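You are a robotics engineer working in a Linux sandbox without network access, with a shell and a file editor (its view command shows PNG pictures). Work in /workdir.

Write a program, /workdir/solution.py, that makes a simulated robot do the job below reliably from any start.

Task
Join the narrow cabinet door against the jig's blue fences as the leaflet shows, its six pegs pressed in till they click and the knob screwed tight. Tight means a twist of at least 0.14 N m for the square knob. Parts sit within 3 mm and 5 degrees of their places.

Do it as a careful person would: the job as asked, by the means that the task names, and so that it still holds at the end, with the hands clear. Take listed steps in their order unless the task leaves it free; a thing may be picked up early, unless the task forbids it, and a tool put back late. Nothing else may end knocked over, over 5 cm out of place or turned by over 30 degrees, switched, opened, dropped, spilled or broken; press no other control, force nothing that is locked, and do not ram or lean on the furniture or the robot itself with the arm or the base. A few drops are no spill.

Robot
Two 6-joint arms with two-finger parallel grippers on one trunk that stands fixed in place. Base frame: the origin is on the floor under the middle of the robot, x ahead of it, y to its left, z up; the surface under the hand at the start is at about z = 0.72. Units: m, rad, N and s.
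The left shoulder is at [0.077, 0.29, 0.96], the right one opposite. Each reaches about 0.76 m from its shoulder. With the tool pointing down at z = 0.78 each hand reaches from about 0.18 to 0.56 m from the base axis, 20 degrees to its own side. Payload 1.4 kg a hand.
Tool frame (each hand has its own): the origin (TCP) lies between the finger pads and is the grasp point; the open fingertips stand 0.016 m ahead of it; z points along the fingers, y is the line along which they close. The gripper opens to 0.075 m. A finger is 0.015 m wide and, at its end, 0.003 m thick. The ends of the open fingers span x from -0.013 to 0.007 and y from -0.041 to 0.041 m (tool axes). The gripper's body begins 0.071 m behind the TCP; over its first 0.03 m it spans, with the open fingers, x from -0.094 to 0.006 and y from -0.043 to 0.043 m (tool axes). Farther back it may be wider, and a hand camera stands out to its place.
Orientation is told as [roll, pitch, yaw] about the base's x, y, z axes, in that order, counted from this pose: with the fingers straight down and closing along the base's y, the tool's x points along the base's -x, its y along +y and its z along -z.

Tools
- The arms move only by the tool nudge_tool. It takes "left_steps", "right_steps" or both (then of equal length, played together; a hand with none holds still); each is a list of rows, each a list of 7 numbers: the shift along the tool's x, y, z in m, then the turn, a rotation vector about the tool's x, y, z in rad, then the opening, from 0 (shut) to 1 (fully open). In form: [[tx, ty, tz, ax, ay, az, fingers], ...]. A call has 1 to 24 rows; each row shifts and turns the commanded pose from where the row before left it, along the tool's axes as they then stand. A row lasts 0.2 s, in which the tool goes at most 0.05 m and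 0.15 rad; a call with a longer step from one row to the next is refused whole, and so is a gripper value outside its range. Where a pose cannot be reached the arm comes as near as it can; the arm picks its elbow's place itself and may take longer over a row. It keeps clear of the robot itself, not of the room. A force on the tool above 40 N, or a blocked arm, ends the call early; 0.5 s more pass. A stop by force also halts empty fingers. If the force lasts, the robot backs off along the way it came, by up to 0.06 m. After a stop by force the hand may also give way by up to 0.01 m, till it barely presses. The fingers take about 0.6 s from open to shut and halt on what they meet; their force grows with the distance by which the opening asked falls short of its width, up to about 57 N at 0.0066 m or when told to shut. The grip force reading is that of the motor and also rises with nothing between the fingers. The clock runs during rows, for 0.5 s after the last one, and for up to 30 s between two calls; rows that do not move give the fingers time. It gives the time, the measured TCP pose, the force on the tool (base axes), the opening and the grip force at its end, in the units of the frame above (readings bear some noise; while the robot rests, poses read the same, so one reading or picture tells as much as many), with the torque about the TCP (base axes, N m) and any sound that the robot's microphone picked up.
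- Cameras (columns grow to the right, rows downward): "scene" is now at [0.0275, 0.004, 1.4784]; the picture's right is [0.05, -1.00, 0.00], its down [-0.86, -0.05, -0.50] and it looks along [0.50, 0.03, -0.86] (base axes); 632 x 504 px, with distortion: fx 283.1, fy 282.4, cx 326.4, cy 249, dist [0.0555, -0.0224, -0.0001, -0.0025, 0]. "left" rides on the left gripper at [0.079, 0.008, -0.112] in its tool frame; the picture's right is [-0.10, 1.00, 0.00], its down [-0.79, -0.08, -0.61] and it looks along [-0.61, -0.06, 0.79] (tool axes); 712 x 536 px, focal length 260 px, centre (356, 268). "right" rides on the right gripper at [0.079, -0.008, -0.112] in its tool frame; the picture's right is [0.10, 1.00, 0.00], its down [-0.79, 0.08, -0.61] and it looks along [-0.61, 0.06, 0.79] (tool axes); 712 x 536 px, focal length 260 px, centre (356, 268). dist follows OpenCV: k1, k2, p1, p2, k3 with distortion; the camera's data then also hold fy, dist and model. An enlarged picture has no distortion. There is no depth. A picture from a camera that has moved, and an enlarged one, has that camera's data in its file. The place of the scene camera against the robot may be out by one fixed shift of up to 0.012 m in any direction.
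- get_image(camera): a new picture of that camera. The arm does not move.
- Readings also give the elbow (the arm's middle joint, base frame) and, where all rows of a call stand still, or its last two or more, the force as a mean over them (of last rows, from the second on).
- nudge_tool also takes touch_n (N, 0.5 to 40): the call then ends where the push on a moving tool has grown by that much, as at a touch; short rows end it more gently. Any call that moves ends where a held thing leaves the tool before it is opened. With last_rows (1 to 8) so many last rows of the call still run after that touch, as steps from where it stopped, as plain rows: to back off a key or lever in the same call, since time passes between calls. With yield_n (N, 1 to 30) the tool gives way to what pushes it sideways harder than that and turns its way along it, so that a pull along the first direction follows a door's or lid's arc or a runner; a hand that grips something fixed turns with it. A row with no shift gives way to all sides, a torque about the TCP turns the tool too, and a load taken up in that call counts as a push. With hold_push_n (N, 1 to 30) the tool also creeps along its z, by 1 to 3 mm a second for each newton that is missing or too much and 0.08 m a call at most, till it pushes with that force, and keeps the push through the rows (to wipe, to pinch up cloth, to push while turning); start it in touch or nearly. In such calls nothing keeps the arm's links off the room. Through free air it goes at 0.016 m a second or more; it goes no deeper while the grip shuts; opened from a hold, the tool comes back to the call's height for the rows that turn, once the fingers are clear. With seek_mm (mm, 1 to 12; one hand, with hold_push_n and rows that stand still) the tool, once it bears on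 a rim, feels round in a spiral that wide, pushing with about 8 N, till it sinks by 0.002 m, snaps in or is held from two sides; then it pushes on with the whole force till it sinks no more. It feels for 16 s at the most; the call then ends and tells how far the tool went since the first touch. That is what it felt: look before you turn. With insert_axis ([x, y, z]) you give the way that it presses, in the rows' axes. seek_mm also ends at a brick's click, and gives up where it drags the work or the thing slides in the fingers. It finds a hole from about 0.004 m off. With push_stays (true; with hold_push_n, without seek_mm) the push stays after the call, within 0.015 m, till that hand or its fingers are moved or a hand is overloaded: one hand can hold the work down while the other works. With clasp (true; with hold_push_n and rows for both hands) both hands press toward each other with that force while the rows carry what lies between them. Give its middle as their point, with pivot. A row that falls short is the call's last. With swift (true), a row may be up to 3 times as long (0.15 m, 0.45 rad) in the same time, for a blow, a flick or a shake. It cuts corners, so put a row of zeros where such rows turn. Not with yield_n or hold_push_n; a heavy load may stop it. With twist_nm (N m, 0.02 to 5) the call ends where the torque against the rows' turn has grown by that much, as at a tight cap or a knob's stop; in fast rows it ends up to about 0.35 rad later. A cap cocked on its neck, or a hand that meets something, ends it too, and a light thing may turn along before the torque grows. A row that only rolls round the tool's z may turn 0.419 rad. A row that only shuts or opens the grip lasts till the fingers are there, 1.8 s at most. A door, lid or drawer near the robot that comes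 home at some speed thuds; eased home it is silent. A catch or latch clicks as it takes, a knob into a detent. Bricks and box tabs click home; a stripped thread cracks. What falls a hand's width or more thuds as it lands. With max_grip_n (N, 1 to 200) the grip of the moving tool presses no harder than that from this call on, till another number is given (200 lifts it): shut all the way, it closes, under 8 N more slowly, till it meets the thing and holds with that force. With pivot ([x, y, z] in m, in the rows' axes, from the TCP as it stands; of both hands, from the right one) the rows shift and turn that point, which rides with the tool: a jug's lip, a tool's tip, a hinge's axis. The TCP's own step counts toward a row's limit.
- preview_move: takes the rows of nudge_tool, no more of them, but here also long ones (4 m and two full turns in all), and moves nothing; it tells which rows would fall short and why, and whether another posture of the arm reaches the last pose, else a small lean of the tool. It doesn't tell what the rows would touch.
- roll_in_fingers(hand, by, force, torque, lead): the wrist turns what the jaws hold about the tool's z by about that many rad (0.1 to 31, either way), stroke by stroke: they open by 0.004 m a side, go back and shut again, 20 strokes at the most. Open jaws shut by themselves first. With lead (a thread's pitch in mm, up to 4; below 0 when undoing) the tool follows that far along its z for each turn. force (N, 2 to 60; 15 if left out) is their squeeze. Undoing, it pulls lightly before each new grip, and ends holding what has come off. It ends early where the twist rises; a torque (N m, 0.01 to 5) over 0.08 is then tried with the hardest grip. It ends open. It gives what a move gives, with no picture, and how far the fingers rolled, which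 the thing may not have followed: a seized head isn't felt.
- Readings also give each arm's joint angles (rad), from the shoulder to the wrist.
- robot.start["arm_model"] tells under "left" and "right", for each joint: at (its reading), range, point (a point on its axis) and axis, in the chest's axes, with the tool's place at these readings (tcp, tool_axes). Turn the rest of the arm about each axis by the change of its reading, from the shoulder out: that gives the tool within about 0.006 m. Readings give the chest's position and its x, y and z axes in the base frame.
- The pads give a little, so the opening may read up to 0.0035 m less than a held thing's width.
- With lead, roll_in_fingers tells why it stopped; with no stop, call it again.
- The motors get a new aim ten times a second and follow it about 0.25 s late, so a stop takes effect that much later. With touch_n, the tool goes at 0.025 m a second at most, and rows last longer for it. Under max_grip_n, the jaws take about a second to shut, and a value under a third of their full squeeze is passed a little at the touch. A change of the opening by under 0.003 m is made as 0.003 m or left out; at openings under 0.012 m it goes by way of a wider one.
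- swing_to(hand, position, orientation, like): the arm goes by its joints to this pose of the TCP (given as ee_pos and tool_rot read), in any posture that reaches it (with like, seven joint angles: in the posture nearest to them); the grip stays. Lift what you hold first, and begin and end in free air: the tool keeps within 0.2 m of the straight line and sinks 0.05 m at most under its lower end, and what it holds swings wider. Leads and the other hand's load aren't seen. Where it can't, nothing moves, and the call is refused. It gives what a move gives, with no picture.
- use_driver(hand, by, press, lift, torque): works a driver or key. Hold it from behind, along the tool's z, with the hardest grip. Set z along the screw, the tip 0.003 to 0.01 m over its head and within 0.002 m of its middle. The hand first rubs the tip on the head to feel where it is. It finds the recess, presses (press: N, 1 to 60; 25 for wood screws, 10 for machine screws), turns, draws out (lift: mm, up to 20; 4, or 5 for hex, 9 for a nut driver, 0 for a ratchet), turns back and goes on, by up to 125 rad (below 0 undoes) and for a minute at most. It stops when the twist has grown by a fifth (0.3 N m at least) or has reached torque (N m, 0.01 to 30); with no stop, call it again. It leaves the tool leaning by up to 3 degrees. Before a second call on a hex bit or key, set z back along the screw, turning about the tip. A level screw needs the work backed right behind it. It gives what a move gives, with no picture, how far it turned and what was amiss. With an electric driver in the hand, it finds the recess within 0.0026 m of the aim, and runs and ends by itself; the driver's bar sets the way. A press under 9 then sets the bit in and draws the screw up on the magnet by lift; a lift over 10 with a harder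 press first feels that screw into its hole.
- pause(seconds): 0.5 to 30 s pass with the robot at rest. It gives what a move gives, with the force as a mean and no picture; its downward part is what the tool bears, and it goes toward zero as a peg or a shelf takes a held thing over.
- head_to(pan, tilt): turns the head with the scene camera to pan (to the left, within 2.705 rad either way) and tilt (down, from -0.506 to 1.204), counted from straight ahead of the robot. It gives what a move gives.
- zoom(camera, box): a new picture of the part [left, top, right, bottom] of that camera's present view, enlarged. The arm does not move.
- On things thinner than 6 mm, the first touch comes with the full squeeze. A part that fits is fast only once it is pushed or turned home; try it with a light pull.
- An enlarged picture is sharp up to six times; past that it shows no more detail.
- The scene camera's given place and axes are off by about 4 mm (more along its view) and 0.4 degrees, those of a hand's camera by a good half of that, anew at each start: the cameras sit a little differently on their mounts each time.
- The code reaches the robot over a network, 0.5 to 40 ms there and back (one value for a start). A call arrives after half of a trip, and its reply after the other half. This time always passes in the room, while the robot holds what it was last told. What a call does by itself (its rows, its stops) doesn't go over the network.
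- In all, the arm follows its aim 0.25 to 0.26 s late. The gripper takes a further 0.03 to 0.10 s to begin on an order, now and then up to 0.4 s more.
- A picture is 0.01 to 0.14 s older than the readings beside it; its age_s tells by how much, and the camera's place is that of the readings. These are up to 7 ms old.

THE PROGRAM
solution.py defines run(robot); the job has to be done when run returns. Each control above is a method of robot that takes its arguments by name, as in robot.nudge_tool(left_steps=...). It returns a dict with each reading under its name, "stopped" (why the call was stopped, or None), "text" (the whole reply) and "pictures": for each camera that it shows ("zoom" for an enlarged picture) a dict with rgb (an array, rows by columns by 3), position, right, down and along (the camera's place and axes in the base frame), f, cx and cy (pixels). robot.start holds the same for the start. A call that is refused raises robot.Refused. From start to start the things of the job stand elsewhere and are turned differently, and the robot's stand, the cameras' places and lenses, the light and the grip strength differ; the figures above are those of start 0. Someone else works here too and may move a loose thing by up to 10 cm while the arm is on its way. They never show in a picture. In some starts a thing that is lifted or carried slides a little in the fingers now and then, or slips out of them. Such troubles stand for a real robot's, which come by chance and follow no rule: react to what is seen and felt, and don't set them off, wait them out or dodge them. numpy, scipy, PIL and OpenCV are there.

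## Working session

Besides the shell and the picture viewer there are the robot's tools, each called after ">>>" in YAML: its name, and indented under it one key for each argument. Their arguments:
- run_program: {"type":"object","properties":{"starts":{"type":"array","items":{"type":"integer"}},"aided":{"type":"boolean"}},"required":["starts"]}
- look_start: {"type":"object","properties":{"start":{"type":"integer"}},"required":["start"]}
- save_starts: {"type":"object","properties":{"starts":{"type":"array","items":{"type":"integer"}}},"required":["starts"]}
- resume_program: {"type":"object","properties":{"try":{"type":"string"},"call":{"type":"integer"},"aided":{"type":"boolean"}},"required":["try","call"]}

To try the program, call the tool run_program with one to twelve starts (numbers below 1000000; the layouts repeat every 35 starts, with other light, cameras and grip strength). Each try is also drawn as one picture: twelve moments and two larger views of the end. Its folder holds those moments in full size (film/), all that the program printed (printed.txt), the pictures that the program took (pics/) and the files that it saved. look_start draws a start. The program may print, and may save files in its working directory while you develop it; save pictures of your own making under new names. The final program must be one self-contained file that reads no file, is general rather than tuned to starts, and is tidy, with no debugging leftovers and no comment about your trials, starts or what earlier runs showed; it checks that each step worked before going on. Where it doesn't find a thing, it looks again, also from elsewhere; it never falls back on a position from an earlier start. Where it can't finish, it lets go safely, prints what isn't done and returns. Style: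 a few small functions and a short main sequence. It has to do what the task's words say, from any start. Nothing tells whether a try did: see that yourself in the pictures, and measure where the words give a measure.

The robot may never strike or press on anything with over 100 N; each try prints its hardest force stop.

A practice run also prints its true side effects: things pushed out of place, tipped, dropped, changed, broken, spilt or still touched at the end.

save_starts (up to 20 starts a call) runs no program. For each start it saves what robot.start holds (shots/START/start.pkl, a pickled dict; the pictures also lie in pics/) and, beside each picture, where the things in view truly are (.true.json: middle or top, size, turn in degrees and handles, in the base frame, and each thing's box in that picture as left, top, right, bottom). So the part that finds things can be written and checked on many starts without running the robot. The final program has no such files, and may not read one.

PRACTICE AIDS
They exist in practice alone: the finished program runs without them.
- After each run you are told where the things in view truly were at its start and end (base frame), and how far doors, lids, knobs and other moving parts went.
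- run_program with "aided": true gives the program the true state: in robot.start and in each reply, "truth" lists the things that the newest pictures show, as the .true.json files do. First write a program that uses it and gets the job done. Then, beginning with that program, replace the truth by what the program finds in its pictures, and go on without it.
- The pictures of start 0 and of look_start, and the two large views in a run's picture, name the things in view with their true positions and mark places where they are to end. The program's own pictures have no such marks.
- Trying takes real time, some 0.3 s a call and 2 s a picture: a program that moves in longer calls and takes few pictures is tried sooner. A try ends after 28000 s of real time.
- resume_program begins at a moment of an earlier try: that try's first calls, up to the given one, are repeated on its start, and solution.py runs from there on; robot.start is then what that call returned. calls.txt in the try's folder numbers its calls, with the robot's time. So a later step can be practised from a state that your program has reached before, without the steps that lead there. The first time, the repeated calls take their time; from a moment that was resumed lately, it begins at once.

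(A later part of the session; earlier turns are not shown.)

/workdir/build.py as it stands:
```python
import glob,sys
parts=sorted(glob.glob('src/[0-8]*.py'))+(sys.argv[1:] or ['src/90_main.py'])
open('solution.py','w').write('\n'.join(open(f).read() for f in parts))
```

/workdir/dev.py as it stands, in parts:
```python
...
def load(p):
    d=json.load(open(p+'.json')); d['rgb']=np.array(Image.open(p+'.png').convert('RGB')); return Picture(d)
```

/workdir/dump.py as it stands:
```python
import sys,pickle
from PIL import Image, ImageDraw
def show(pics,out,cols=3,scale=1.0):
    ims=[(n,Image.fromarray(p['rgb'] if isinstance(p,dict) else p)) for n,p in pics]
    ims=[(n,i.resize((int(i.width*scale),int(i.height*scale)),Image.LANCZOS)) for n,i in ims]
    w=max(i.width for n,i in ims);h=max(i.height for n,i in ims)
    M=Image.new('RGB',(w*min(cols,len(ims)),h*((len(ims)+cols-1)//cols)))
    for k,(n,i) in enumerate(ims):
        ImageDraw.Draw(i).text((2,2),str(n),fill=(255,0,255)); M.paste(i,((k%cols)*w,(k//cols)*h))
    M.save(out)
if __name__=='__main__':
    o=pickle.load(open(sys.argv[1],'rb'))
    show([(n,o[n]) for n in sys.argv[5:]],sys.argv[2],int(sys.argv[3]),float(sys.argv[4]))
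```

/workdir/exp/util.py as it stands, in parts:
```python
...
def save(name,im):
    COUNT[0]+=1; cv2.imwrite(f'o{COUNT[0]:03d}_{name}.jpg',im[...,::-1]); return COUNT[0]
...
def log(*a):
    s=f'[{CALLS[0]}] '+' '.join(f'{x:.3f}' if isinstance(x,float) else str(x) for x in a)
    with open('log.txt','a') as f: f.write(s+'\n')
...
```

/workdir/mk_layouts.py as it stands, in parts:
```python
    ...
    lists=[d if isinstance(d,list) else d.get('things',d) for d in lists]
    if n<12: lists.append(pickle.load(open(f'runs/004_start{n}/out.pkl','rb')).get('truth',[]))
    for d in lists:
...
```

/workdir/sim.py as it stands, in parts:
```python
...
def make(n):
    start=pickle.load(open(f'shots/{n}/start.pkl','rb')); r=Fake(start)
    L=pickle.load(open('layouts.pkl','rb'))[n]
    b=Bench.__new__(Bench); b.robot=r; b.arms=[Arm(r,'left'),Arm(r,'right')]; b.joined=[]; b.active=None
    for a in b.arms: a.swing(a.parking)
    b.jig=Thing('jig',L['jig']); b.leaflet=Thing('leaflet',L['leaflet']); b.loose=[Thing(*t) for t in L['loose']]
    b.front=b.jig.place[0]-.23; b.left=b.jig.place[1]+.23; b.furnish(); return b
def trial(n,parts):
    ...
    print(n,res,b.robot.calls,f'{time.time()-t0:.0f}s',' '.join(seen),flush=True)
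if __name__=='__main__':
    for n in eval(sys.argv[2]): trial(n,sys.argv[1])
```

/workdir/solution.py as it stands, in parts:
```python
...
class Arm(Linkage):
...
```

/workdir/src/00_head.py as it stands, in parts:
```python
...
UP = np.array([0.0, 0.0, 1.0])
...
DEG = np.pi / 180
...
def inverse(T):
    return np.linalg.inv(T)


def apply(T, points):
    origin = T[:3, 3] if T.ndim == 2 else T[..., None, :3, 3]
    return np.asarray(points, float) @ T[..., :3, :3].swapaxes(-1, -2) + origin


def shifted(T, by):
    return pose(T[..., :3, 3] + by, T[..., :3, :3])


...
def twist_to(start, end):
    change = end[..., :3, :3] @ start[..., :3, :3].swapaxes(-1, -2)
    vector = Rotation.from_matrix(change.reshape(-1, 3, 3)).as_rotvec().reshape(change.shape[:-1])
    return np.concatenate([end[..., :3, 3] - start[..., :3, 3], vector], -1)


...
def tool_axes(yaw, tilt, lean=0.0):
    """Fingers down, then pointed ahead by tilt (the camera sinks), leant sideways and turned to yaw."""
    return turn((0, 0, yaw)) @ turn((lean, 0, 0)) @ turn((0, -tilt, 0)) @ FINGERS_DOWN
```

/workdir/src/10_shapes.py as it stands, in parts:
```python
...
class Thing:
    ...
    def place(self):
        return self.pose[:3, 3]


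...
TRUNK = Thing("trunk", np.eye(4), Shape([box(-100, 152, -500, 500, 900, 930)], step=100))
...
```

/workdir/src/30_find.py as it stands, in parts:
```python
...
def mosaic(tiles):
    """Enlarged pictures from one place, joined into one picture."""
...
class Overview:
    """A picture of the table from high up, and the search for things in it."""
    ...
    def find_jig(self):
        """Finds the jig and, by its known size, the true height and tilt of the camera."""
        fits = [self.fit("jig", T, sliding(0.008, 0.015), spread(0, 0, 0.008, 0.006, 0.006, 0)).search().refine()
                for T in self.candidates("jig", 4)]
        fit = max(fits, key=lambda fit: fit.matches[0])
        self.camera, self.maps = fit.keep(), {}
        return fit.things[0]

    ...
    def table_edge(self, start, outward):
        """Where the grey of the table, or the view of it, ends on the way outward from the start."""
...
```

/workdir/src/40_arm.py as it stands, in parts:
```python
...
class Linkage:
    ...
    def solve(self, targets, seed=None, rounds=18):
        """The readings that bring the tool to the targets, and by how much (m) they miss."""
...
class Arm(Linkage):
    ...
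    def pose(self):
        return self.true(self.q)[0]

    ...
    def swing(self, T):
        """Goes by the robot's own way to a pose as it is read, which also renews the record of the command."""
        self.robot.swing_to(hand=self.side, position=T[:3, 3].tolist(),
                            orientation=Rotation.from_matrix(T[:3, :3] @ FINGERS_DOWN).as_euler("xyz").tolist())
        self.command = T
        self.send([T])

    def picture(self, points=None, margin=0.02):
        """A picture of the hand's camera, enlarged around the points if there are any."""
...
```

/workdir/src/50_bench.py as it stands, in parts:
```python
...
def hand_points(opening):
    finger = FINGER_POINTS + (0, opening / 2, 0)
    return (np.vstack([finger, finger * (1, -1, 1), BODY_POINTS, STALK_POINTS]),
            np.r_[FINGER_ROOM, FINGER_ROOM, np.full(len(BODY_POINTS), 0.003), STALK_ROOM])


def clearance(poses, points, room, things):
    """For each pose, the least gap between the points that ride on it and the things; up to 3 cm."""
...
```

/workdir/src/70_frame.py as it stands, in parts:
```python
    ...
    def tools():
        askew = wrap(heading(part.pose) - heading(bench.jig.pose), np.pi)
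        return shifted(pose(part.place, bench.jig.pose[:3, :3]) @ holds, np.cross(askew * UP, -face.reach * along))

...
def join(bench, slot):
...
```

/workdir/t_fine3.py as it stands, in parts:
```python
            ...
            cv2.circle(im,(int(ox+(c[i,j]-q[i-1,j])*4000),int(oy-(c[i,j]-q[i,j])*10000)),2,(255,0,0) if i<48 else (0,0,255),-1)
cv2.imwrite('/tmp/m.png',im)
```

```bash
cd /workdir && cat t_find.py | head -12; python - <<'E'
import pickle
d=pickle.load(open('/workdir/runs/004_start0/out.pkl','rb')); print(len(d),[type(x) for x in d], d[0].keys() if isinstance(d[0],dict) else d[0])
E
```

```text
from dev import *
W=['stile']*2+['rail']*2+['knob rail']+['panel']*2+['holder','knob']
for st in map(int,sys.argv[1:]):
    o=pickle.load(open(f'runs/004_start{st}/out.pkl','rb'))
    t0=time.time(); pic=mosaic([r['pictures']['zoom'] for r in o[1:]]); ov=Overview(pic,pic.told,[TRUNK])
    jig=ov.find_jig(); lf=ov.find_leaflet(jig); t1=time.time(); ov=Overview(pic,ov.camera,[TRUNK,lf])
    parts=ov.find_parts(W,[jig])
    tr=from_truth(o[0]['truth']); s=''
    for t in tr:
        c=[p for p in parts if p.kind==t.kind and norm(p.place-t.place)<0.03]
        per={'stile':2*np.pi,'knob':np.pi/2}.get(t.kind,np.pi)
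        s+=f'|{t.kind} '+(f'{c[0].match:.2f} {(c[0].place-t.place)[0]*1000:.0f},{(c[0].place-t.place)[1]*1000:.0f},{wrap(heading(c[0].pose)-heading(t.pose),per)/DEG:.0f}' if c else 'MISS')
7 [<class 'dict'>, <class 'dict'>, <class 'dict'>, <class 'dict'>, <class 'dict'>, <class 'dict'>, <class 'dict'>] dict_keys(['stopped', 'text', 'taken', 'truth', 'pictures'])
```

```bash
cd /workdir && sed -i "s/'rb')).get('truth',\[\]))/'rb'))[0]['truth'])/" mk_layouts.py && python mk_layouts.py
```

```text
0 [0.63 0.28] [-0.21 -0.17] [] ; 1 [0.58 0.23] [-0.21 -0.14] ['holder'] ; 2 [0.58 0.12] [-0.21 -0.15] [] ; 3 [0.53 0.23] [-0.2  -0.17] [] ; 4 [0.58 0.28] [-0.19 -0.18] ['holder', 'peg'] ; 5 [0.53 0.18] [-0.2  -0.17] [] ; 6 [0.63 0.23] [-0.21 -0.16] ['peg'] ; 7 [0.58 0.12] [-0.21 -0.16] [] ; 8 [0.58 0.28] [-0.21 -0.19] [] ; 9 [0.58 0.12] [-0.21 -0.16] ['peg'] ; 10 [0.58 0.23] [-0.21 -0.17] [] ; 11 [0.48 0.23] [-0.21 -0.17] [] ; 12 [0.53 0.23] [-0.22 -0.16] [] ; 13 [0.63 0.12] [-0.22 -0.14] [] ; 14 [0.53 0.33] [-0.21 -0.16] [] ; 15 [0.63 0.38] [-0.21 -0.18] ['knob rail', 'holder', 'peg'] ; 16 [0.58 0.23] [-0.21 -0.17] ['holder'] ; 17 [0.48 0.23] [-0.21 -0.16] [] ; 18 [0.63 0.33] [-0.21 -0.18] [] ; 19 [0.58 0.18] [-0.2  -0.15] [] ; 20 [0.63 0.28] [-0.21 -0.16] [] ; 21 [0.58 0.33] [-0.21 -0.17] ['holder'] ; 22 [0.63 0.12] [-0.21 -0.15] [] ; 23 [0.58 0.23] [-0.21 -0.17] [] ; 24 [0.63 0.28] [-0.21 -0.17] ['peg'] ; 25 [0.63 0.28] [-0.21 -0.14] [] ; 26 [0.63 0.18] [-0.22 -0.18] [] ; 27 [0.53 0.12] [-0.21 -0.17] [] ; 28 [0.63 0.33] [-0.2  -0.14] [] ; 29 [0.53 0.18] [-0.22 -0.14] [] ; 30 [0.58 0.23] [-0.21 -0.17] ['holder'] ; 31 [0.53 0.28] [-0.21 -0.14] [] ; 32 [0.53 0.18] [-0.21 -0.16] [] ; 33 [0.63 0.18] [-0.21 -0.15] ['holder', 'peg', 'peg', 'peg'] ; 34 [0.63 0.23] [-0.21 -0.17] ['holder']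 ; 
```

```bash
cd /workdir; export OMP_NUM_THREADS=1 OPENBLAS_NUM_THREADS=1; (timeout 560 python sim.py f "range(0,35,2)" > /tmp/a.txt 2>&1 &  timeout 560 python sim.py f "range(1,35,2)" > /tmp/b.txt 2>&1; wait); cat /tmp/a.txt /tmp/b.txt | cut -c1-230
```

```text
Traceback (most recent call last):
  File "/workdir/sim.py", line 67, in <module>
    for n in eval(sys.argv[2]): trial(n,sys.argv[1])
                                ~~~~~^^^^^^^^^^^^^^^
  File "/workdir/sim.py", line 54, in trial
    if 'f' in parts: NOTE.append('|'); attempt(b,join,slot)
                                       ~~~~~~~^^^^^^^^^^^^^
  File "/workdir/src/89_work.py", line 17, in attempt
    return step(bench, *arguments)
  File "/workdir/src/70_frame.py", line 130, in join
    arm, goal = Route(bench, slot.kind, goals, 20 * np.repeat(slot.short, len(flips))).fetch()
                ~~~~~~~~~~~~~~~~~~~~~~~~~~~~~~~~~~~~~~~~~~~~~~~~~~~~~~~~~~~~~~~~~~~~~~~~~~~~^^
  File "/workdir/src/60_carry.py", line 148, in fetch
    if not pick(self.bench, arm, thing, grip):
           ~~~~^^^^^^^^^^^^^^^^^^^^^^^^^^^^^^
  File "/workdir/src/60_carry.py", line 199, in pick
    check_hold(arm)
    ~~~~~~~~~~^^^^^
  File "/workdir/src/60_carry.py", line 227, in check_hold
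    picture = arm.picture(apply(arm.pose @ thing.pose, thing.shape.points), 0.006)
  File "/workdir/src/40_arm.py", line 235, in picture
    return Picture(self.robot.zoom(camera=self.side, box=np.r_[middle - half, middle + half].tolist())["pictures"]["zoom"])
                   ^^^^^^^^^^^^^^^
AttributeError: 'Fake' object has no attribute 'zoom'
Traceback (most recent call last):
  File "/workdir/sim.py", line 67, in <module>
    for n in eval(sys.argv[2]): trial(n,sys.argv[1])
                                ~~~~~^^^^^^^^^^^^^^^
  File "/workdir/sim.py", line 54, in trial
    if 'f' in parts: NOTE.append('|'); attempt(b,join,slot)
                                       ~~~~~~~^^^^^^^^^^^^^
  File "/workdir/src/89_work.py", line 17, in attempt
    return step(bench, *arguments)
  File "/workdir/src/70_frame.py", line 130, in join
    arm, goal = Route(bench, slot.kind, goals, 20 * np.repeat(slot.short, len(flips))).fetch()
                ~~~~~~~~~~~~~~~~~~~~~~~~~~~~~~~~~~~~~~~~~~~~~~~~~~~~~~~~~~~~~~~~~~~~~~~~~~~~^^
  File "/workdir/src/60_carry.py", line 148, in fetch
    if not pick(self.bench, arm, thing, grip):
           ~~~~^^^^^^^^^^^^^^^^^^^^^^^^^^^^^^
  File "/workdir/src/60_carry.py", line 199, in pick
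    check_hold(arm)
    ~~~~~~~~~~^^^^^
  File "/workdir/src/60_carry.py", line 227, in check_hold
    picture = arm.picture(apply(arm.pose @ thing.pose, thing.shape.points), 0.006)
  File "/workdir/src/40_arm.py", line 235, in picture
    return Picture(self.robot.zoom(camera=self.side, box=np.r_[middle - half, middle + half].tolist())["pictures"]["zoom"])
                   ^^^^^^^^^^^^^^^
AttributeError: 'Fake' object has no attribute 'zoom'
```

```bash
cd /workdir && sed -i "s/^from dev import \*/exec(open('dev.py').read())/" sim.py && cat > sim2.sh <<'E'
export OMP_NUM_THREADS=1 OPENBLAS_NUM_THREADS=1
(timeout 570 python sim.py $1 "list(${2:-range(35)})[::2]" > /tmp/a.txt 2>&1 &  timeout 570 python sim.py $1 "list(${2:-range(35)})[1::2]" > /tmp/b.txt 2>&1; wait); cat /tmp/a.txt /tmp/b.txt | grep -v '^ *[~^]*$' | sort -n -s | cut -c1-${W:-200}
E
chmod +x sim2.sh; ./sim2.sh f
```

```text
0 ok 172 6s | L50 | L10 | L40 | L20 | R40 | L30 | L20
Traceback (most recent call last):
  File "/workdir/sim.py", line 67, in <module>
    for n in eval(sys.argv[2]): trial(n,sys.argv[1])
  File "/workdir/sim.py", line 54, in trial
    if 'f' in parts: NOTE.append('|'); attempt(b,join,slot)
  File "/workdir/src/89_work.py", line 17, in attempt
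    return step(bench, *arguments)
  File "/workdir/src/70_frame.py", line 130, in join
    arm, goal = Route(bench, slot.kind, goals, 20 * np.repeat(slot.short, len(flips))).fetch()
  File "/workdir/src/60_carry.py", line 147, in fetch
    arm, thing, grip = self.first_grip()
  File "/workdir/src/60_carry.py", line 134, in first_grip
    by_stop = (strains(self.bench, arm, thing, held[:12], places) + onward).min(1) + 10
ValueError: zero-size array to reduction operation minimum which has no identity
Traceback (most recent call last):
  File "/workdir/sim.py", line 67, in <module>
    for n in eval(sys.argv[2]): trial(n,sys.argv[1])
  File "/workdir/sim.py", line 54, in trial
    if 'f' in parts: NOTE.append('|'); attempt(b,join,slot)
  File "/workdir/src/89_work.py", line 17, in attempt
    return step(bench, *arguments)
  File "/workdir/src/70_frame.py", line 130, in join
    arm, goal = Route(bench, slot.kind, goals, 20 * np.repeat(slot.short, len(flips))).fetch()
  File "/workdir/src/60_carry.py", line 147, in fetch
    arm, thing, grip = self.first_grip()
  File "/workdir/src/60_carry.py", line 134, in first_grip
    by_stop = (strains(self.bench, arm, thing, held[:12], places) + onward).min(1) + 10
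ValueError: zero-size array to reduction operation minimum which has no identity
1 ok 179 6s | L30 | L10 | R45 | L10 | R20 | L30 | L20
2 FAIL 63 2s | R30 TROUBLE(come_beside<nudge_aside<slide_home<join: the stile can't be pushed)
3 ok 167 6s | L20 | L10 | L30 | L0 | R20 | L10 | L20
4 FAIL 100 4s | L-20 | L10 | L40 | L40 TROUBLE(come_beside<push_forward<slide_home<join: the rail can't be pushed)
5 FAIL 135 5s | L20 | L10 | R20 | R30 | R10 | TROUBLE(first_grip<fetch<join: no knob rail is in reach)
6 FAIL 147 6s | L54 | L10 | L30 | L20 | R30 | TROUBLE(travel<pick<fetch<join: there is no free way)
7 FAIL 91 3s | R30 | L10 | R20 | TROUBLE(first_grip<fetch<join: no rail is in reach)
8 ok 166 6s | L30 | L10 | L30 | L10 | R30 | L20 | L20
9 ok 188 7s | R30 | L10 | R20 | L20 | R10 | L40 R40 | R20
11 FAIL 52 4s | L20 | TROUBLE(travel<pick<fetch<join: there is no free way)
13 ok 188 6s | R54 | L10 | R40 | L30 | R20 | L20 R40 | R20
15 FAIL 13 0s 
17 FAIL 149 6s | L20 | L10 | R20 | L-10 | L40 | L20 | TROUBLE(first_grip<fetch<join: no stile is in reach)
19 FAIL 66 2s | L40 TROUBLE(come_beside<nudge_aside<slide_home<join: the stile can't be pushed)
21 ok 169 6s | L20 | L10 | L30 | L10 | R40 | L20 | L20
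23 ok 191 7s | L30 | L10 | L40 | L10 | R20 | L40 R20 | L20
25 ok 166 6s | L50 | L10 | L30 | L20 | L40 | L40 | L20
27 ok 177 6s | R20 | L10 | R20 | L10 | R10 | L50 | L20
29 FAIL 66 2s | L20 TROUBLE(come_beside<nudge_aside<slide_home<join: the stile can't be pushed)
31 ok 170 6s | L20 | L10 | L20 | L10 | R20 | L20 | R20
```

```bash
cd /workdir && cat > why.py <<'E'
import sys; args=sys.argv[1:]; sys.argv=sys.argv[:1]
exec(open('sim.py').read().replace("__name__=='__main__'","False"))
def top(b,name):
    im=np.full((330,520,3),255,np.uint8); f=lambda p:np.c_[260-p[:,1]*450,330-(p[:,0]-.1)*450].astype(np.int32)
    for t in b.furniture[:2]+b.things:
        for s in t.shape.solids: cv2.polylines(im,[cv2.convexHull(f(apply(t.pose,s)))],True,(0,0,200) if t.kind=='knob rail' else (0,0,0))
    for y in (.3,-.3):
        for r in (.49,.61,.7): cv2.circle(im,tuple(int(v) for v in f(np.array([[.06,y]]))[0]),int(r*450),(200,200,200))
    cv2.putText(im,name,(5,15),0,.5,(0,0,0)); return im
LAST=[]
_strain=strain
def strain(bench,arm,tools,opening,ignore):
    LAST.append((arm,tools,opening,ignore)); return _strain(bench,arm,tools,opening,ignore)
def why(b,arm,tools,opening,ignore):
    ok=(arm.solve(tools)[1]<3e-4); up=arm.solve(shifted(tools,.045*UP))[1]<3e-4; c=Counter()
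    for t in b.things+b.furniture+[b.table]:
        if all(t is not i for i in ignore) and ok.any():
            n=(clearance(tools[ok],*hand_points(opening),[t])<=0).sum()
            if n: c[t.kind]+=int(n)
    return f'{arm.side[0]} n{len(tools)} reach{ok.sum()} up{(ok&up).sum()} {dict(c)}'
def attempt(b,step,*a):
    global B; B=b
    try: step(b,*a)
    except Exception as e:
        print('  ',e,'|',' ; '.join(why(b,*l) for l in LAST[-int(args[2]):]))
        tb=sys.exc_info()[2]
        while tb.tb_next: tb=tb.tb_next
        L=tb.tb_frame.f_locals
        if 'gaps' in L and 'path' in L:
            print('    travel',L['arm'].side,L['here'][:3,3],L['target'][:3,3],'jump',np.abs(np.diff(L['path'],axis=0)).max(),{t.kind:round(g*1000,1) for t in b.things+b.furniture+[b.table] if (g:=clearance(L['tools'],*hand_points(L['arm'].opening),[t]).min())<.003})
        raise Trouble
ims=[]
for n in eval(args[1]):
    B=None; trial(n,args[0]); ims.append(top(B or make(n),str(n)))
while len(ims)%3: ims.append(ims[0]*0)
cv2.imwrite('/tmp/m.png',np.vstack([np.hstack(ims[i:i+3]) for i in range(0,len(ims),3)]))
E
python why.py f "[2,4,5,7,6,11,17,19,10]" 4 | cut -c1-260
```

```text
   the stile can't be pushed | l n4 reach0 up0 {} ; l n4 reach0 up0 {} ; r n4 reach4 up4 {'jig': 1, 'holder': 3} ; r n4 reach4 up4 {}
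2 FAIL 31 1s | R30
   the rail can't be pushed | l n4 reach4 up4 {'stile': 4} ; l n4 reach4 up4 {} ; r n4 reach4 up4 {'stile': 4} ; r n4 reach3 up3 {}
4 FAIL 97 4s | L-20 | L10 | L40 | L40
   no knob rail is in reach | l n56 reach19 up19 {'chest': 19} ; r n28 reach0 up0 {} ; r n56 reach0 up0 {} ; r n56 reach0 up0 {}
5 FAIL 132 5s | L20 | L10 | R20 | R30 | R10 |
   no rail is in reach | l n56 reach23 up23 {'chest': 23} ; r n28 reach0 up0 {} ; r n56 reach0 up0 {} ; r n56 reach0 up0 {}
7 FAIL 88 3s | R30 | L10 | R20 |
   there is no free way | l n12 reach4 up4 {} ; r n28 reach0 up0 {} ; r n56 reach0 up0 {} ; r n56 reach0 up0 {}
    travel left [0.15 0.55 1.02] [0.62 0.39 0.78] jump 0.12556721395712273 {'chest': np.float64(-6.7)}
6 FAIL 135 5s | L54 | L10 | L30 | L20 | R30 |
   there is no free way | l n24 reach10 up8 {'jig': 7, 'stile': 1} ; r n28 reach0 up0 {} ; r n56 reach0 up0 {} ; r n56 reach3 up3 {'trunk': 3}
    travel left [ 0.46 -0.13  0.78] [0.23 0.41 0.78] jump 0.10385153312750611 {'trunk': np.float64(-28.6)}
11 FAIL 40 2s | L20 |
   no stile is in reach | r n4 reach4 up4 {'trunk': 2} ; r n4 reach4 up4 {} ; l n84 reach42 up42 {'trunk': 42} ; r n84 reach30 up29 {'trunk': 30}
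17 FAIL 146 6s | L20 | L10 | R20 | L-10 | L40 | L20 |
   the stile can't be pushed | l n4 reach0 up0 {} ; l n4 reach0 up0 {} ; r n4 reach4 up4 {'jig': 1, 'holder': 4} ; r n4 reach4 up4 {}
19 FAIL 34 1s | L40Traceback (most recent call last):
  File "/workdir/why.py", line 23, in attempt
    try: step(b,*a)
         ~~~~^^^^^^
  File "/workdir/src/70_frame.py", line 130, in join
    arm, goal = Route(bench, slot.kind, goals, 20 * np.repeat(slot.short, len(flips))).fetch()
                ~~~~~~~~~~~~~~~~~~~~~~~~~~~~~~~~~~~~~~~~~~~~~~~~~~~~~~~~~~~~~~~~~~~~~~~~~~~~^^
  File "/workdir/src/60_carry.py", line 147, in fetch
    arm, thing, grip = self.first_grip()
                       ~~~~~~~~~~~~~~~^^
  File "/workdir/src/60_carry.py", line 134, in first_grip
    by_stop = (strains(self.bench, arm, thing, held[:12], places) + onward).min(1) + 10
              ~~~~~~~~~~~~~~~~~~~~~~~~~~~~~~~~~~~~~~~~~~~~~~~~~~~~~~~~~~~~~~~~~^^^
    return umr_minimum(a, axis, None, out, keepdims, initial, where)
ValueError: zero-size array to reduction operation minimum which has no identity

During handling of the above exception, another exception occurred:

Traceback (most recent call last):
  File "/workdir/why.py", line 34, in <module>
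    B=None; trial(n,args[0]); ims.append(top(B or make(n),str(n)))
            ~~~~~^^^^^^^^^^^
  File "<string>", line 54, in trial
  File "/workdir/why.py", line 25, in attempt
    print('  ',e,'|',' ; '.join(why(b,*l) for l in LAST[-int(args[2]):]))
                     ~~~~~~~~~~^^^^^^^^^^^^^^^^^^^^^^^^^^^^^^^^^^^^^^^^^
  File "/workdir/why.py", line 25, in <genexpr>
    print('  ',e,'|',' ; '.join(why(b,*l) for l in LAST[-int(args[2]):]))
                                ~~~^^^^^^
  File "/workdir/why.py", line 15, in why
    ok=(arm.solve(tools)[1]<3e-4); up=arm.solve(shifted(tools,.045*UP))[1]<3e-4; c=Counter()
        ~~~~~~~~~^^^^^^^
  File "/workdir/src/40_arm.py", line 88, in solve
    if norm(miss).max() < 2e-5:
       ~~~~~~~~~~~~~~^^
ValueError: zero-size array to reduction operation maximum which has no identity
```

View /tmp/m.png

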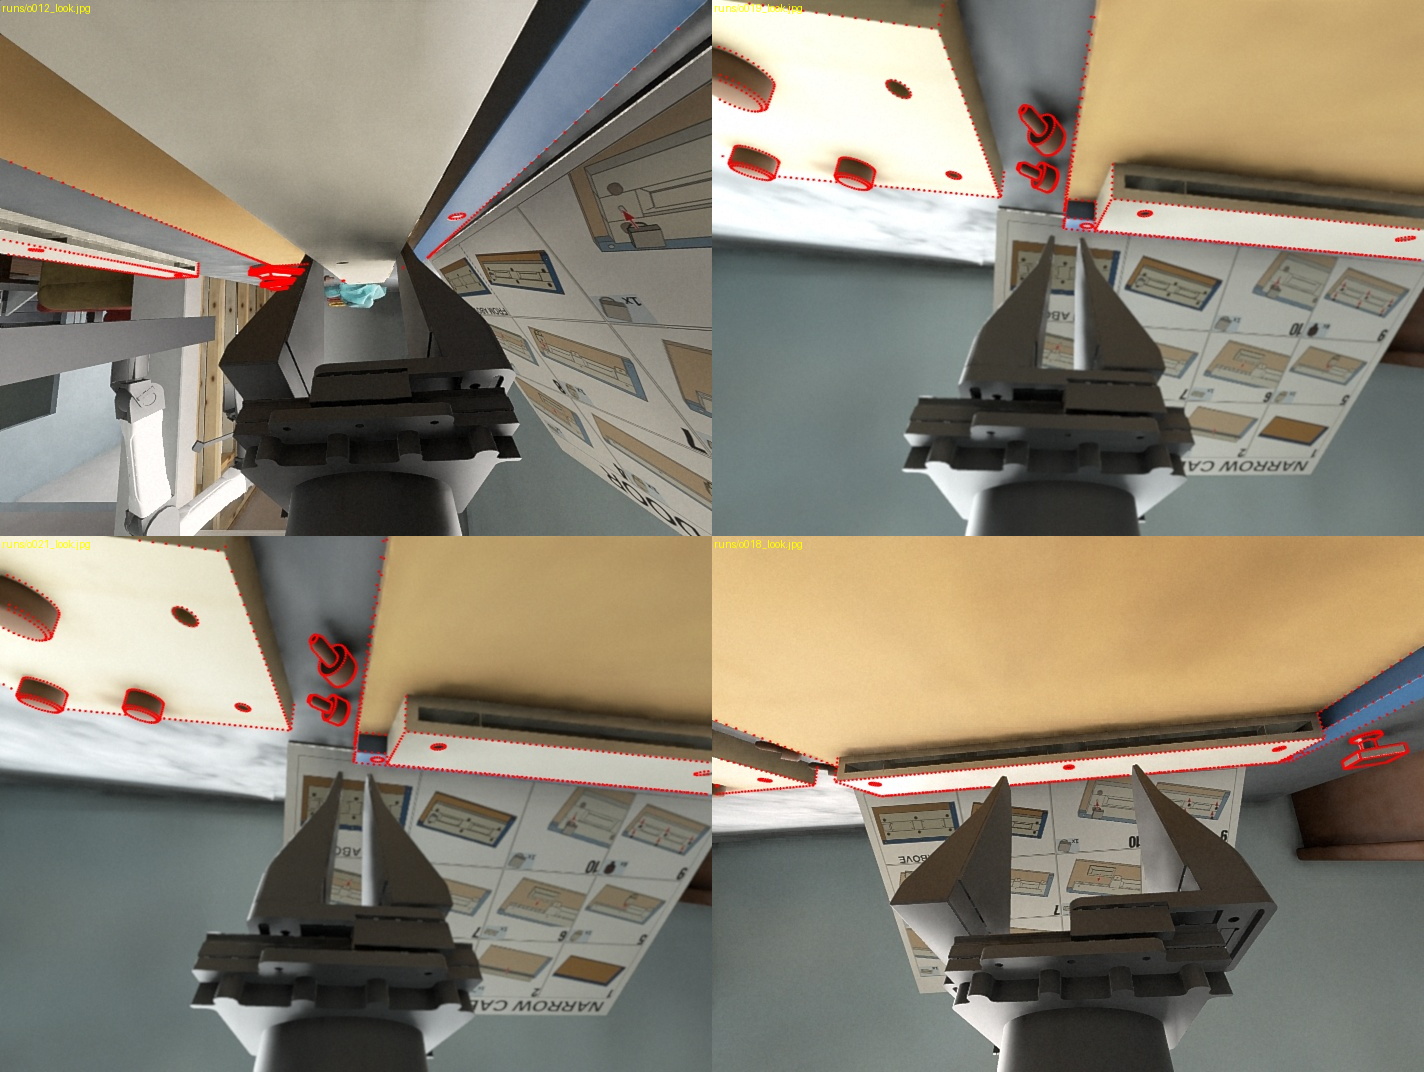

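```bash
cd /workdir && cat > t_edge.py <<'E'
from dev import *
L=pickle.load(open('layouts.pkl','rb'))
for st in range(12):
    o=pickle.load(open(f'runs/004_start{st}/out.pkl','rb'))
    pic=mosaic([r['pictures']['zoom'] for r in o[1:]]); ov=Overview(pic,pic.told,[TRUNK]); jig=ov.find_jig()
    front=ov.table_edge(apply(jig.pose,(-0.19,-0.165,0)),(-1,0,0))[0]; left=ov.table_edge(apply(jig.pose,(-0.05,0.05,0)),(0,1,0))[1]
    j=L[st]['jig'][:3,3]; d=jig.place-j
    far=max(((T[1,3],T[0,3],k) for k,T in L[st]['loose'])) 
    print(st,j[:2],'err',d[:2].round(3),f'front {front-jig.place[0]:.3f} left {left-jig.place[1]:.3f}',[(k,round(T[0,3]-j[0],2),round(left-d[1]-T[1,3],3)) for k,T in L[st]['loose'] if left-T[1,3]<.1])
E
python t_edge.py | sed 's/np.float64//g'
cat > exp/e4.py <<'E'
def run(robot):
    arms=[Arm(robot,'left'),Arm(robot,'right')]
    for a in arms: a.swing(a.parking)
    a=arms[0]; seen=set()
    for yaw,tilt,z,y in ((-90,0,.78,.05),(-90,20,.73,.05),(-90,45,.73,.05),(-90,20,.78,.05),(0,0,.73,.3),(0,-38,.73,.2),(90,20,.73,.35),(-45,20,.73,.1)):
        T=pose((.36,y,z),tool_axes(yaw*DEG,tilt*DEG)); P=np.array([a.command,shifted(T,.1*UP),T]+[shifted(T,(-.1-.01*k,0,0)) for k in range(20)])
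        rows=[[*s,.7] for s in twist_to(np.eye(4),inverse(P[:-1])@P[1:]).tolist()]
        r=robot.preview_move(left_steps=rows); log(yaw,tilt,z,r['text'][:420].replace('\n',' / '))
    T=pose((.42,.15,.86),tool_axes(-2.0,50*DEG)); a.swing(T); save('a',a.picture().rgb); pickle.dump(robot.get_image(camera='left')['pictures']['left'],open('a.pkl','wb'))
    robot.head_to(pan=0.,tilt=1.2); save('b',robot.get_image(camera='scene')['pictures']['scene']['rgb'])
E
python build.py exp/util.py exp/e4.py
```

```text
0 [0.63 0.28] err [ 0. -0.] front -0.229 left 0.232 [('rail', (-0.23), (0.043)), ('knob rail', (-0.12), (0.096))]
1 [0.58 0.23] err [0.   0.05] front -0.349 left 0.232 [('rail', (-0.27), (0.002)), ('knob', (-0.15), (-0.005))]
2 [0.58 0.12] err [-0.01  0.05] front -0.350 left 0.232 [('rail', (-0.15), (0.038))]
3 [0.53 0.23] err [-0.  0.] front -0.222 left 0.232 [('rail', (-0.23), (0.079)), ('knob', (0.01), (0.083))]
4 [0.58 0.28] err [-0.01 -0.  ] front -0.351 left 0.232 [('rail', (-0.22), (0.072)), ('knob rail', (-0.07), (0.082))]
5 [0.53 0.18] err [-0.01 -0.01] front -0.324 left 0.232 [('knob rail', (0.05), (0.058))]
6 [0.63 0.23] err [-0.  0.] front -0.222 left 0.232 [('knob rail', (-0.0), (0.063))]
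7 [0.58 0.12] err [-0.01  0.  ] front -0.228 left 0.232 [('rail', (-0.02), (0.056)), ('knob rail', (-0.23), (0.041))]
8 [0.58 0.28] err [ 0. -0.] front -0.225 left 0.234 [('rail', (-0.2), (0.074)), ('knob', (0.04), (0.075))]
9 [0.58 0.12] err [-0.  0.] front -0.350 left 0.232 [('knob', (-0.04), (0.09))]
10 [0.58 0.23] err [-0.01  0.  ] front -0.233 left 0.234 [('knob rail', (-0.04), (0.019)), ('knob', (-0.06), (0.082))]
11 [0.48 0.23] err [ 0. -0.] front -0.234 left 0.233 [('rail', (-0.25), (0.048)), ('knob rail', (-0.11), (0.09))]
```

>>> run_program:
  starts: [17]

```text
start 17: the program ran to its end; ended at 9 s after 18 calls; force stops 0; side effects: none; picture: runs/013_start17/film.png
truly, at the start (base frame, m): door stile middle [0.26, 0.063, 0.729], turned -89.0 degrees; door stile middle [0.196, 0.071, 0.729], turned 90.0 degrees; door rail middle [0.303, 0.323, 0.729], turned 95.0 degrees; door rail middle [0.212, 0.324, 0.729], turned 176.0 degrees; knob rail middle [0.425, 0.31, 0.735], turned 110.0 degrees; raised panel middle [0.346, -0.4, 0.729], turned 141.0 degrees; raised panel middle [0.285, -0.259, 0.729], turned 92.0 degrees; walnut peg middle [0.355, -0.174, 0.727], turned -136.0 degrees; walnut peg middle [0.347, -0.218, 0.727], turned -145.0 degrees; walnut peg middle [0.272, -0.162, 0.727], turned 96.0 degrees; walnut peg middle [0.45, -0.184, 0.737], turned -90.0 degrees; walnut peg middle [0.511, -0.184, 0.727], turned -114.0 degrees; walnut peg middle [0.618, -0.309, 0.727], turned -20.0 degrees; square knob middle [0.568, 0.31, 0.732], turned 128.0 degrees; peg holder middle [0.425, -0.23, 0.729], turned -90.0 degrees; leaflet middle [0.653, -0.042, 0.853], turned -86.0 degrees
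truly, at the end (base frame, m): door stile middle [0.26, 0.063, 0.729], turned -89.0 degrees; door stile middle [0.196, 0.071, 0.729], turned 90.0 degrees; door rail middle [0.303, 0.323, 0.729], turned 95.0 degrees; door rail middle [0.212, 0.324, 0.729], turned 176.0 degrees; knob rail middle [0.425, 0.31, 0.735], turned 110.0 degrees; raised panel middle [0.346, -0.4, 0.729], turned 141.0 degrees; raised panel middle [0.285, -0.259, 0.729], turned 92.0 degrees; walnut peg middle [0.355, -0.174, 0.727], turned -136.0 degrees; walnut peg middle [0.347, -0.218, 0.727], turned -145.0 degrees; walnut peg middle [0.272, -0.162, 0.727], turned 96.0 degrees; walnut peg middle [0.45, -0.184, 0.737], turned -90.0 degrees; walnut peg middle [0.511, -0.184, 0.727], turned -114.0 degrees; walnut peg middle [0.618, -0.309, 0.727], turned -20.0 degrees; square knob middle [0.568, 0.31, 0.732], turned 128.0 degrees; leaflet middle [0.653, -0.042, 0.853], turned -86.0 degrees; small teal t-shirt middle [0.387, -0.661, 0.746], its own corners (two of the hem, then the upper outer ends) [[0.405, -0.669, 0.721], [0.371, -0.61, 0.721], [0.349, -0.574, 0.725], [0.453, -0.734, 0.721]], the middle of its top edge [0.387, -0.546, 0.721], 24% lying open
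```

```bash
cd /workdir; ls; wc -l src/*.py; cat runs/013_start17/log.txt 2>/dev/null | head -80; ls runs/013_start17
```

```text
build.py
dev.py
dims.py
dims2.py
dump.py
exp
kin.py
layouts.pkl
lg.sh
lib0.py
mk_layouts.py
mont.py
pics
runs
shots
sim.py
sim2.sh
solution.py
src
start0
t2.py
t_edge.py
t_find.py
t_fine.py
t_fine2.py
t_fine3.py
t_fine4.py
t_fing.py
t_fing2.py
t_fing3.py
t_ik.py
t_ik2.py
t_model.py
t_panel.py
t_peg.py
t_views.py
tmp
why.py
   84 src/00_head.py
  115 src/10_shapes.py
  184 src/20_fit.py
  216 src/30_find.py
  244 src/40_arm.py
  191 src/50_bench.py
  255 src/60_carry.py
  137 src/70_frame.py
  103 src/80_pegs.py
   23 src/89_work.py
 1552 total
[0] -90 0 0.780 left hand would fall short: row 7, 8, 9, 10, 11, 12, 13, 14, 15, 16, 17, 18, 19, 20, 21, 22 (row 7: the arm would meet the robot's body; short by 0.008 m and 0.0 rad; no clear posture reaches the last pose from here)
[0] -90 20 0.730 left hand would fall short: row 7, 8, 9, 10, 11, 12, 13, 14, 15, 16, 17, 18, 19, 20, 21, 22 (row 7: the arm would meet the robot's body; short by 0.009 m and 0.0 rad; no clear posture reaches the last pose from here)
[0] -90 45 0.730 left hand would fall short: row 7, 8, 9, 10, 11, 12, 13, 14, 15, 16, 17, 18, 19, 20, 21, 22 (row 7: the arm would meet the robot's body; short by 0.008 m and 0.0 rad; no clear posture reaches the last pose from here)
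[0] -90 20 0.780 left hand would fall short: row 7, 8, 9, 10, 11, 12, 13, 14, 15, 16, 17, 18, 19, 20, 21, 22 (row 7: the arm would meet the robot's body; short by 0.008 m and 0.0 rad; no clear posture reaches the last pose from here)
[0] 0 0 0.730 left hand would fall short: row 3, 4, 5, 6, 7, 8, 9, 10, 11, 12, 13, 14, 15, 16, 17, 18, 19, 20, 21, 22 (row 3: the arm would meet the robot's body; short by 0.007 m and 0.0 rad; no clear posture reaches the last pose from here)
[0] 0 -38 0.730 left hand would fall short: row 1, 16, 17, 18, 19, 20, 21, 22 (row 1: joint 4 at its end (1 is at the shoulder); short by 0.028 m and 0.07 rad; no clear posture reaches the last pose from here)
[0] 90 20 0.730 left hand would fall short: row 7, 8, 9, 10, 11, 12, 13, 14, 15, 16, 17, 18, 19, 20, 21, 22 (row 7: the arm would meet the robot's body; short by 0.007 m and 0.0 rad; no clear posture reaches the last pose from here)
[0] -45 20 0.730 left hand would fall short: row 4, 5, 6, 7, 8, 9, 10, 11, 12, 13, 14, 15, 16, 17, 18, 19, 20, 21, 22 (row 4: the arm would meet the robot's body; short by 0.01 m and 0.0 rad; no clear posture reaches the last pose from here)
a.pkl
calls.txt
film
film.png
log.txt
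o001_a.jpg
o002_b.jpg
pics
printed.txt
solution.py
```

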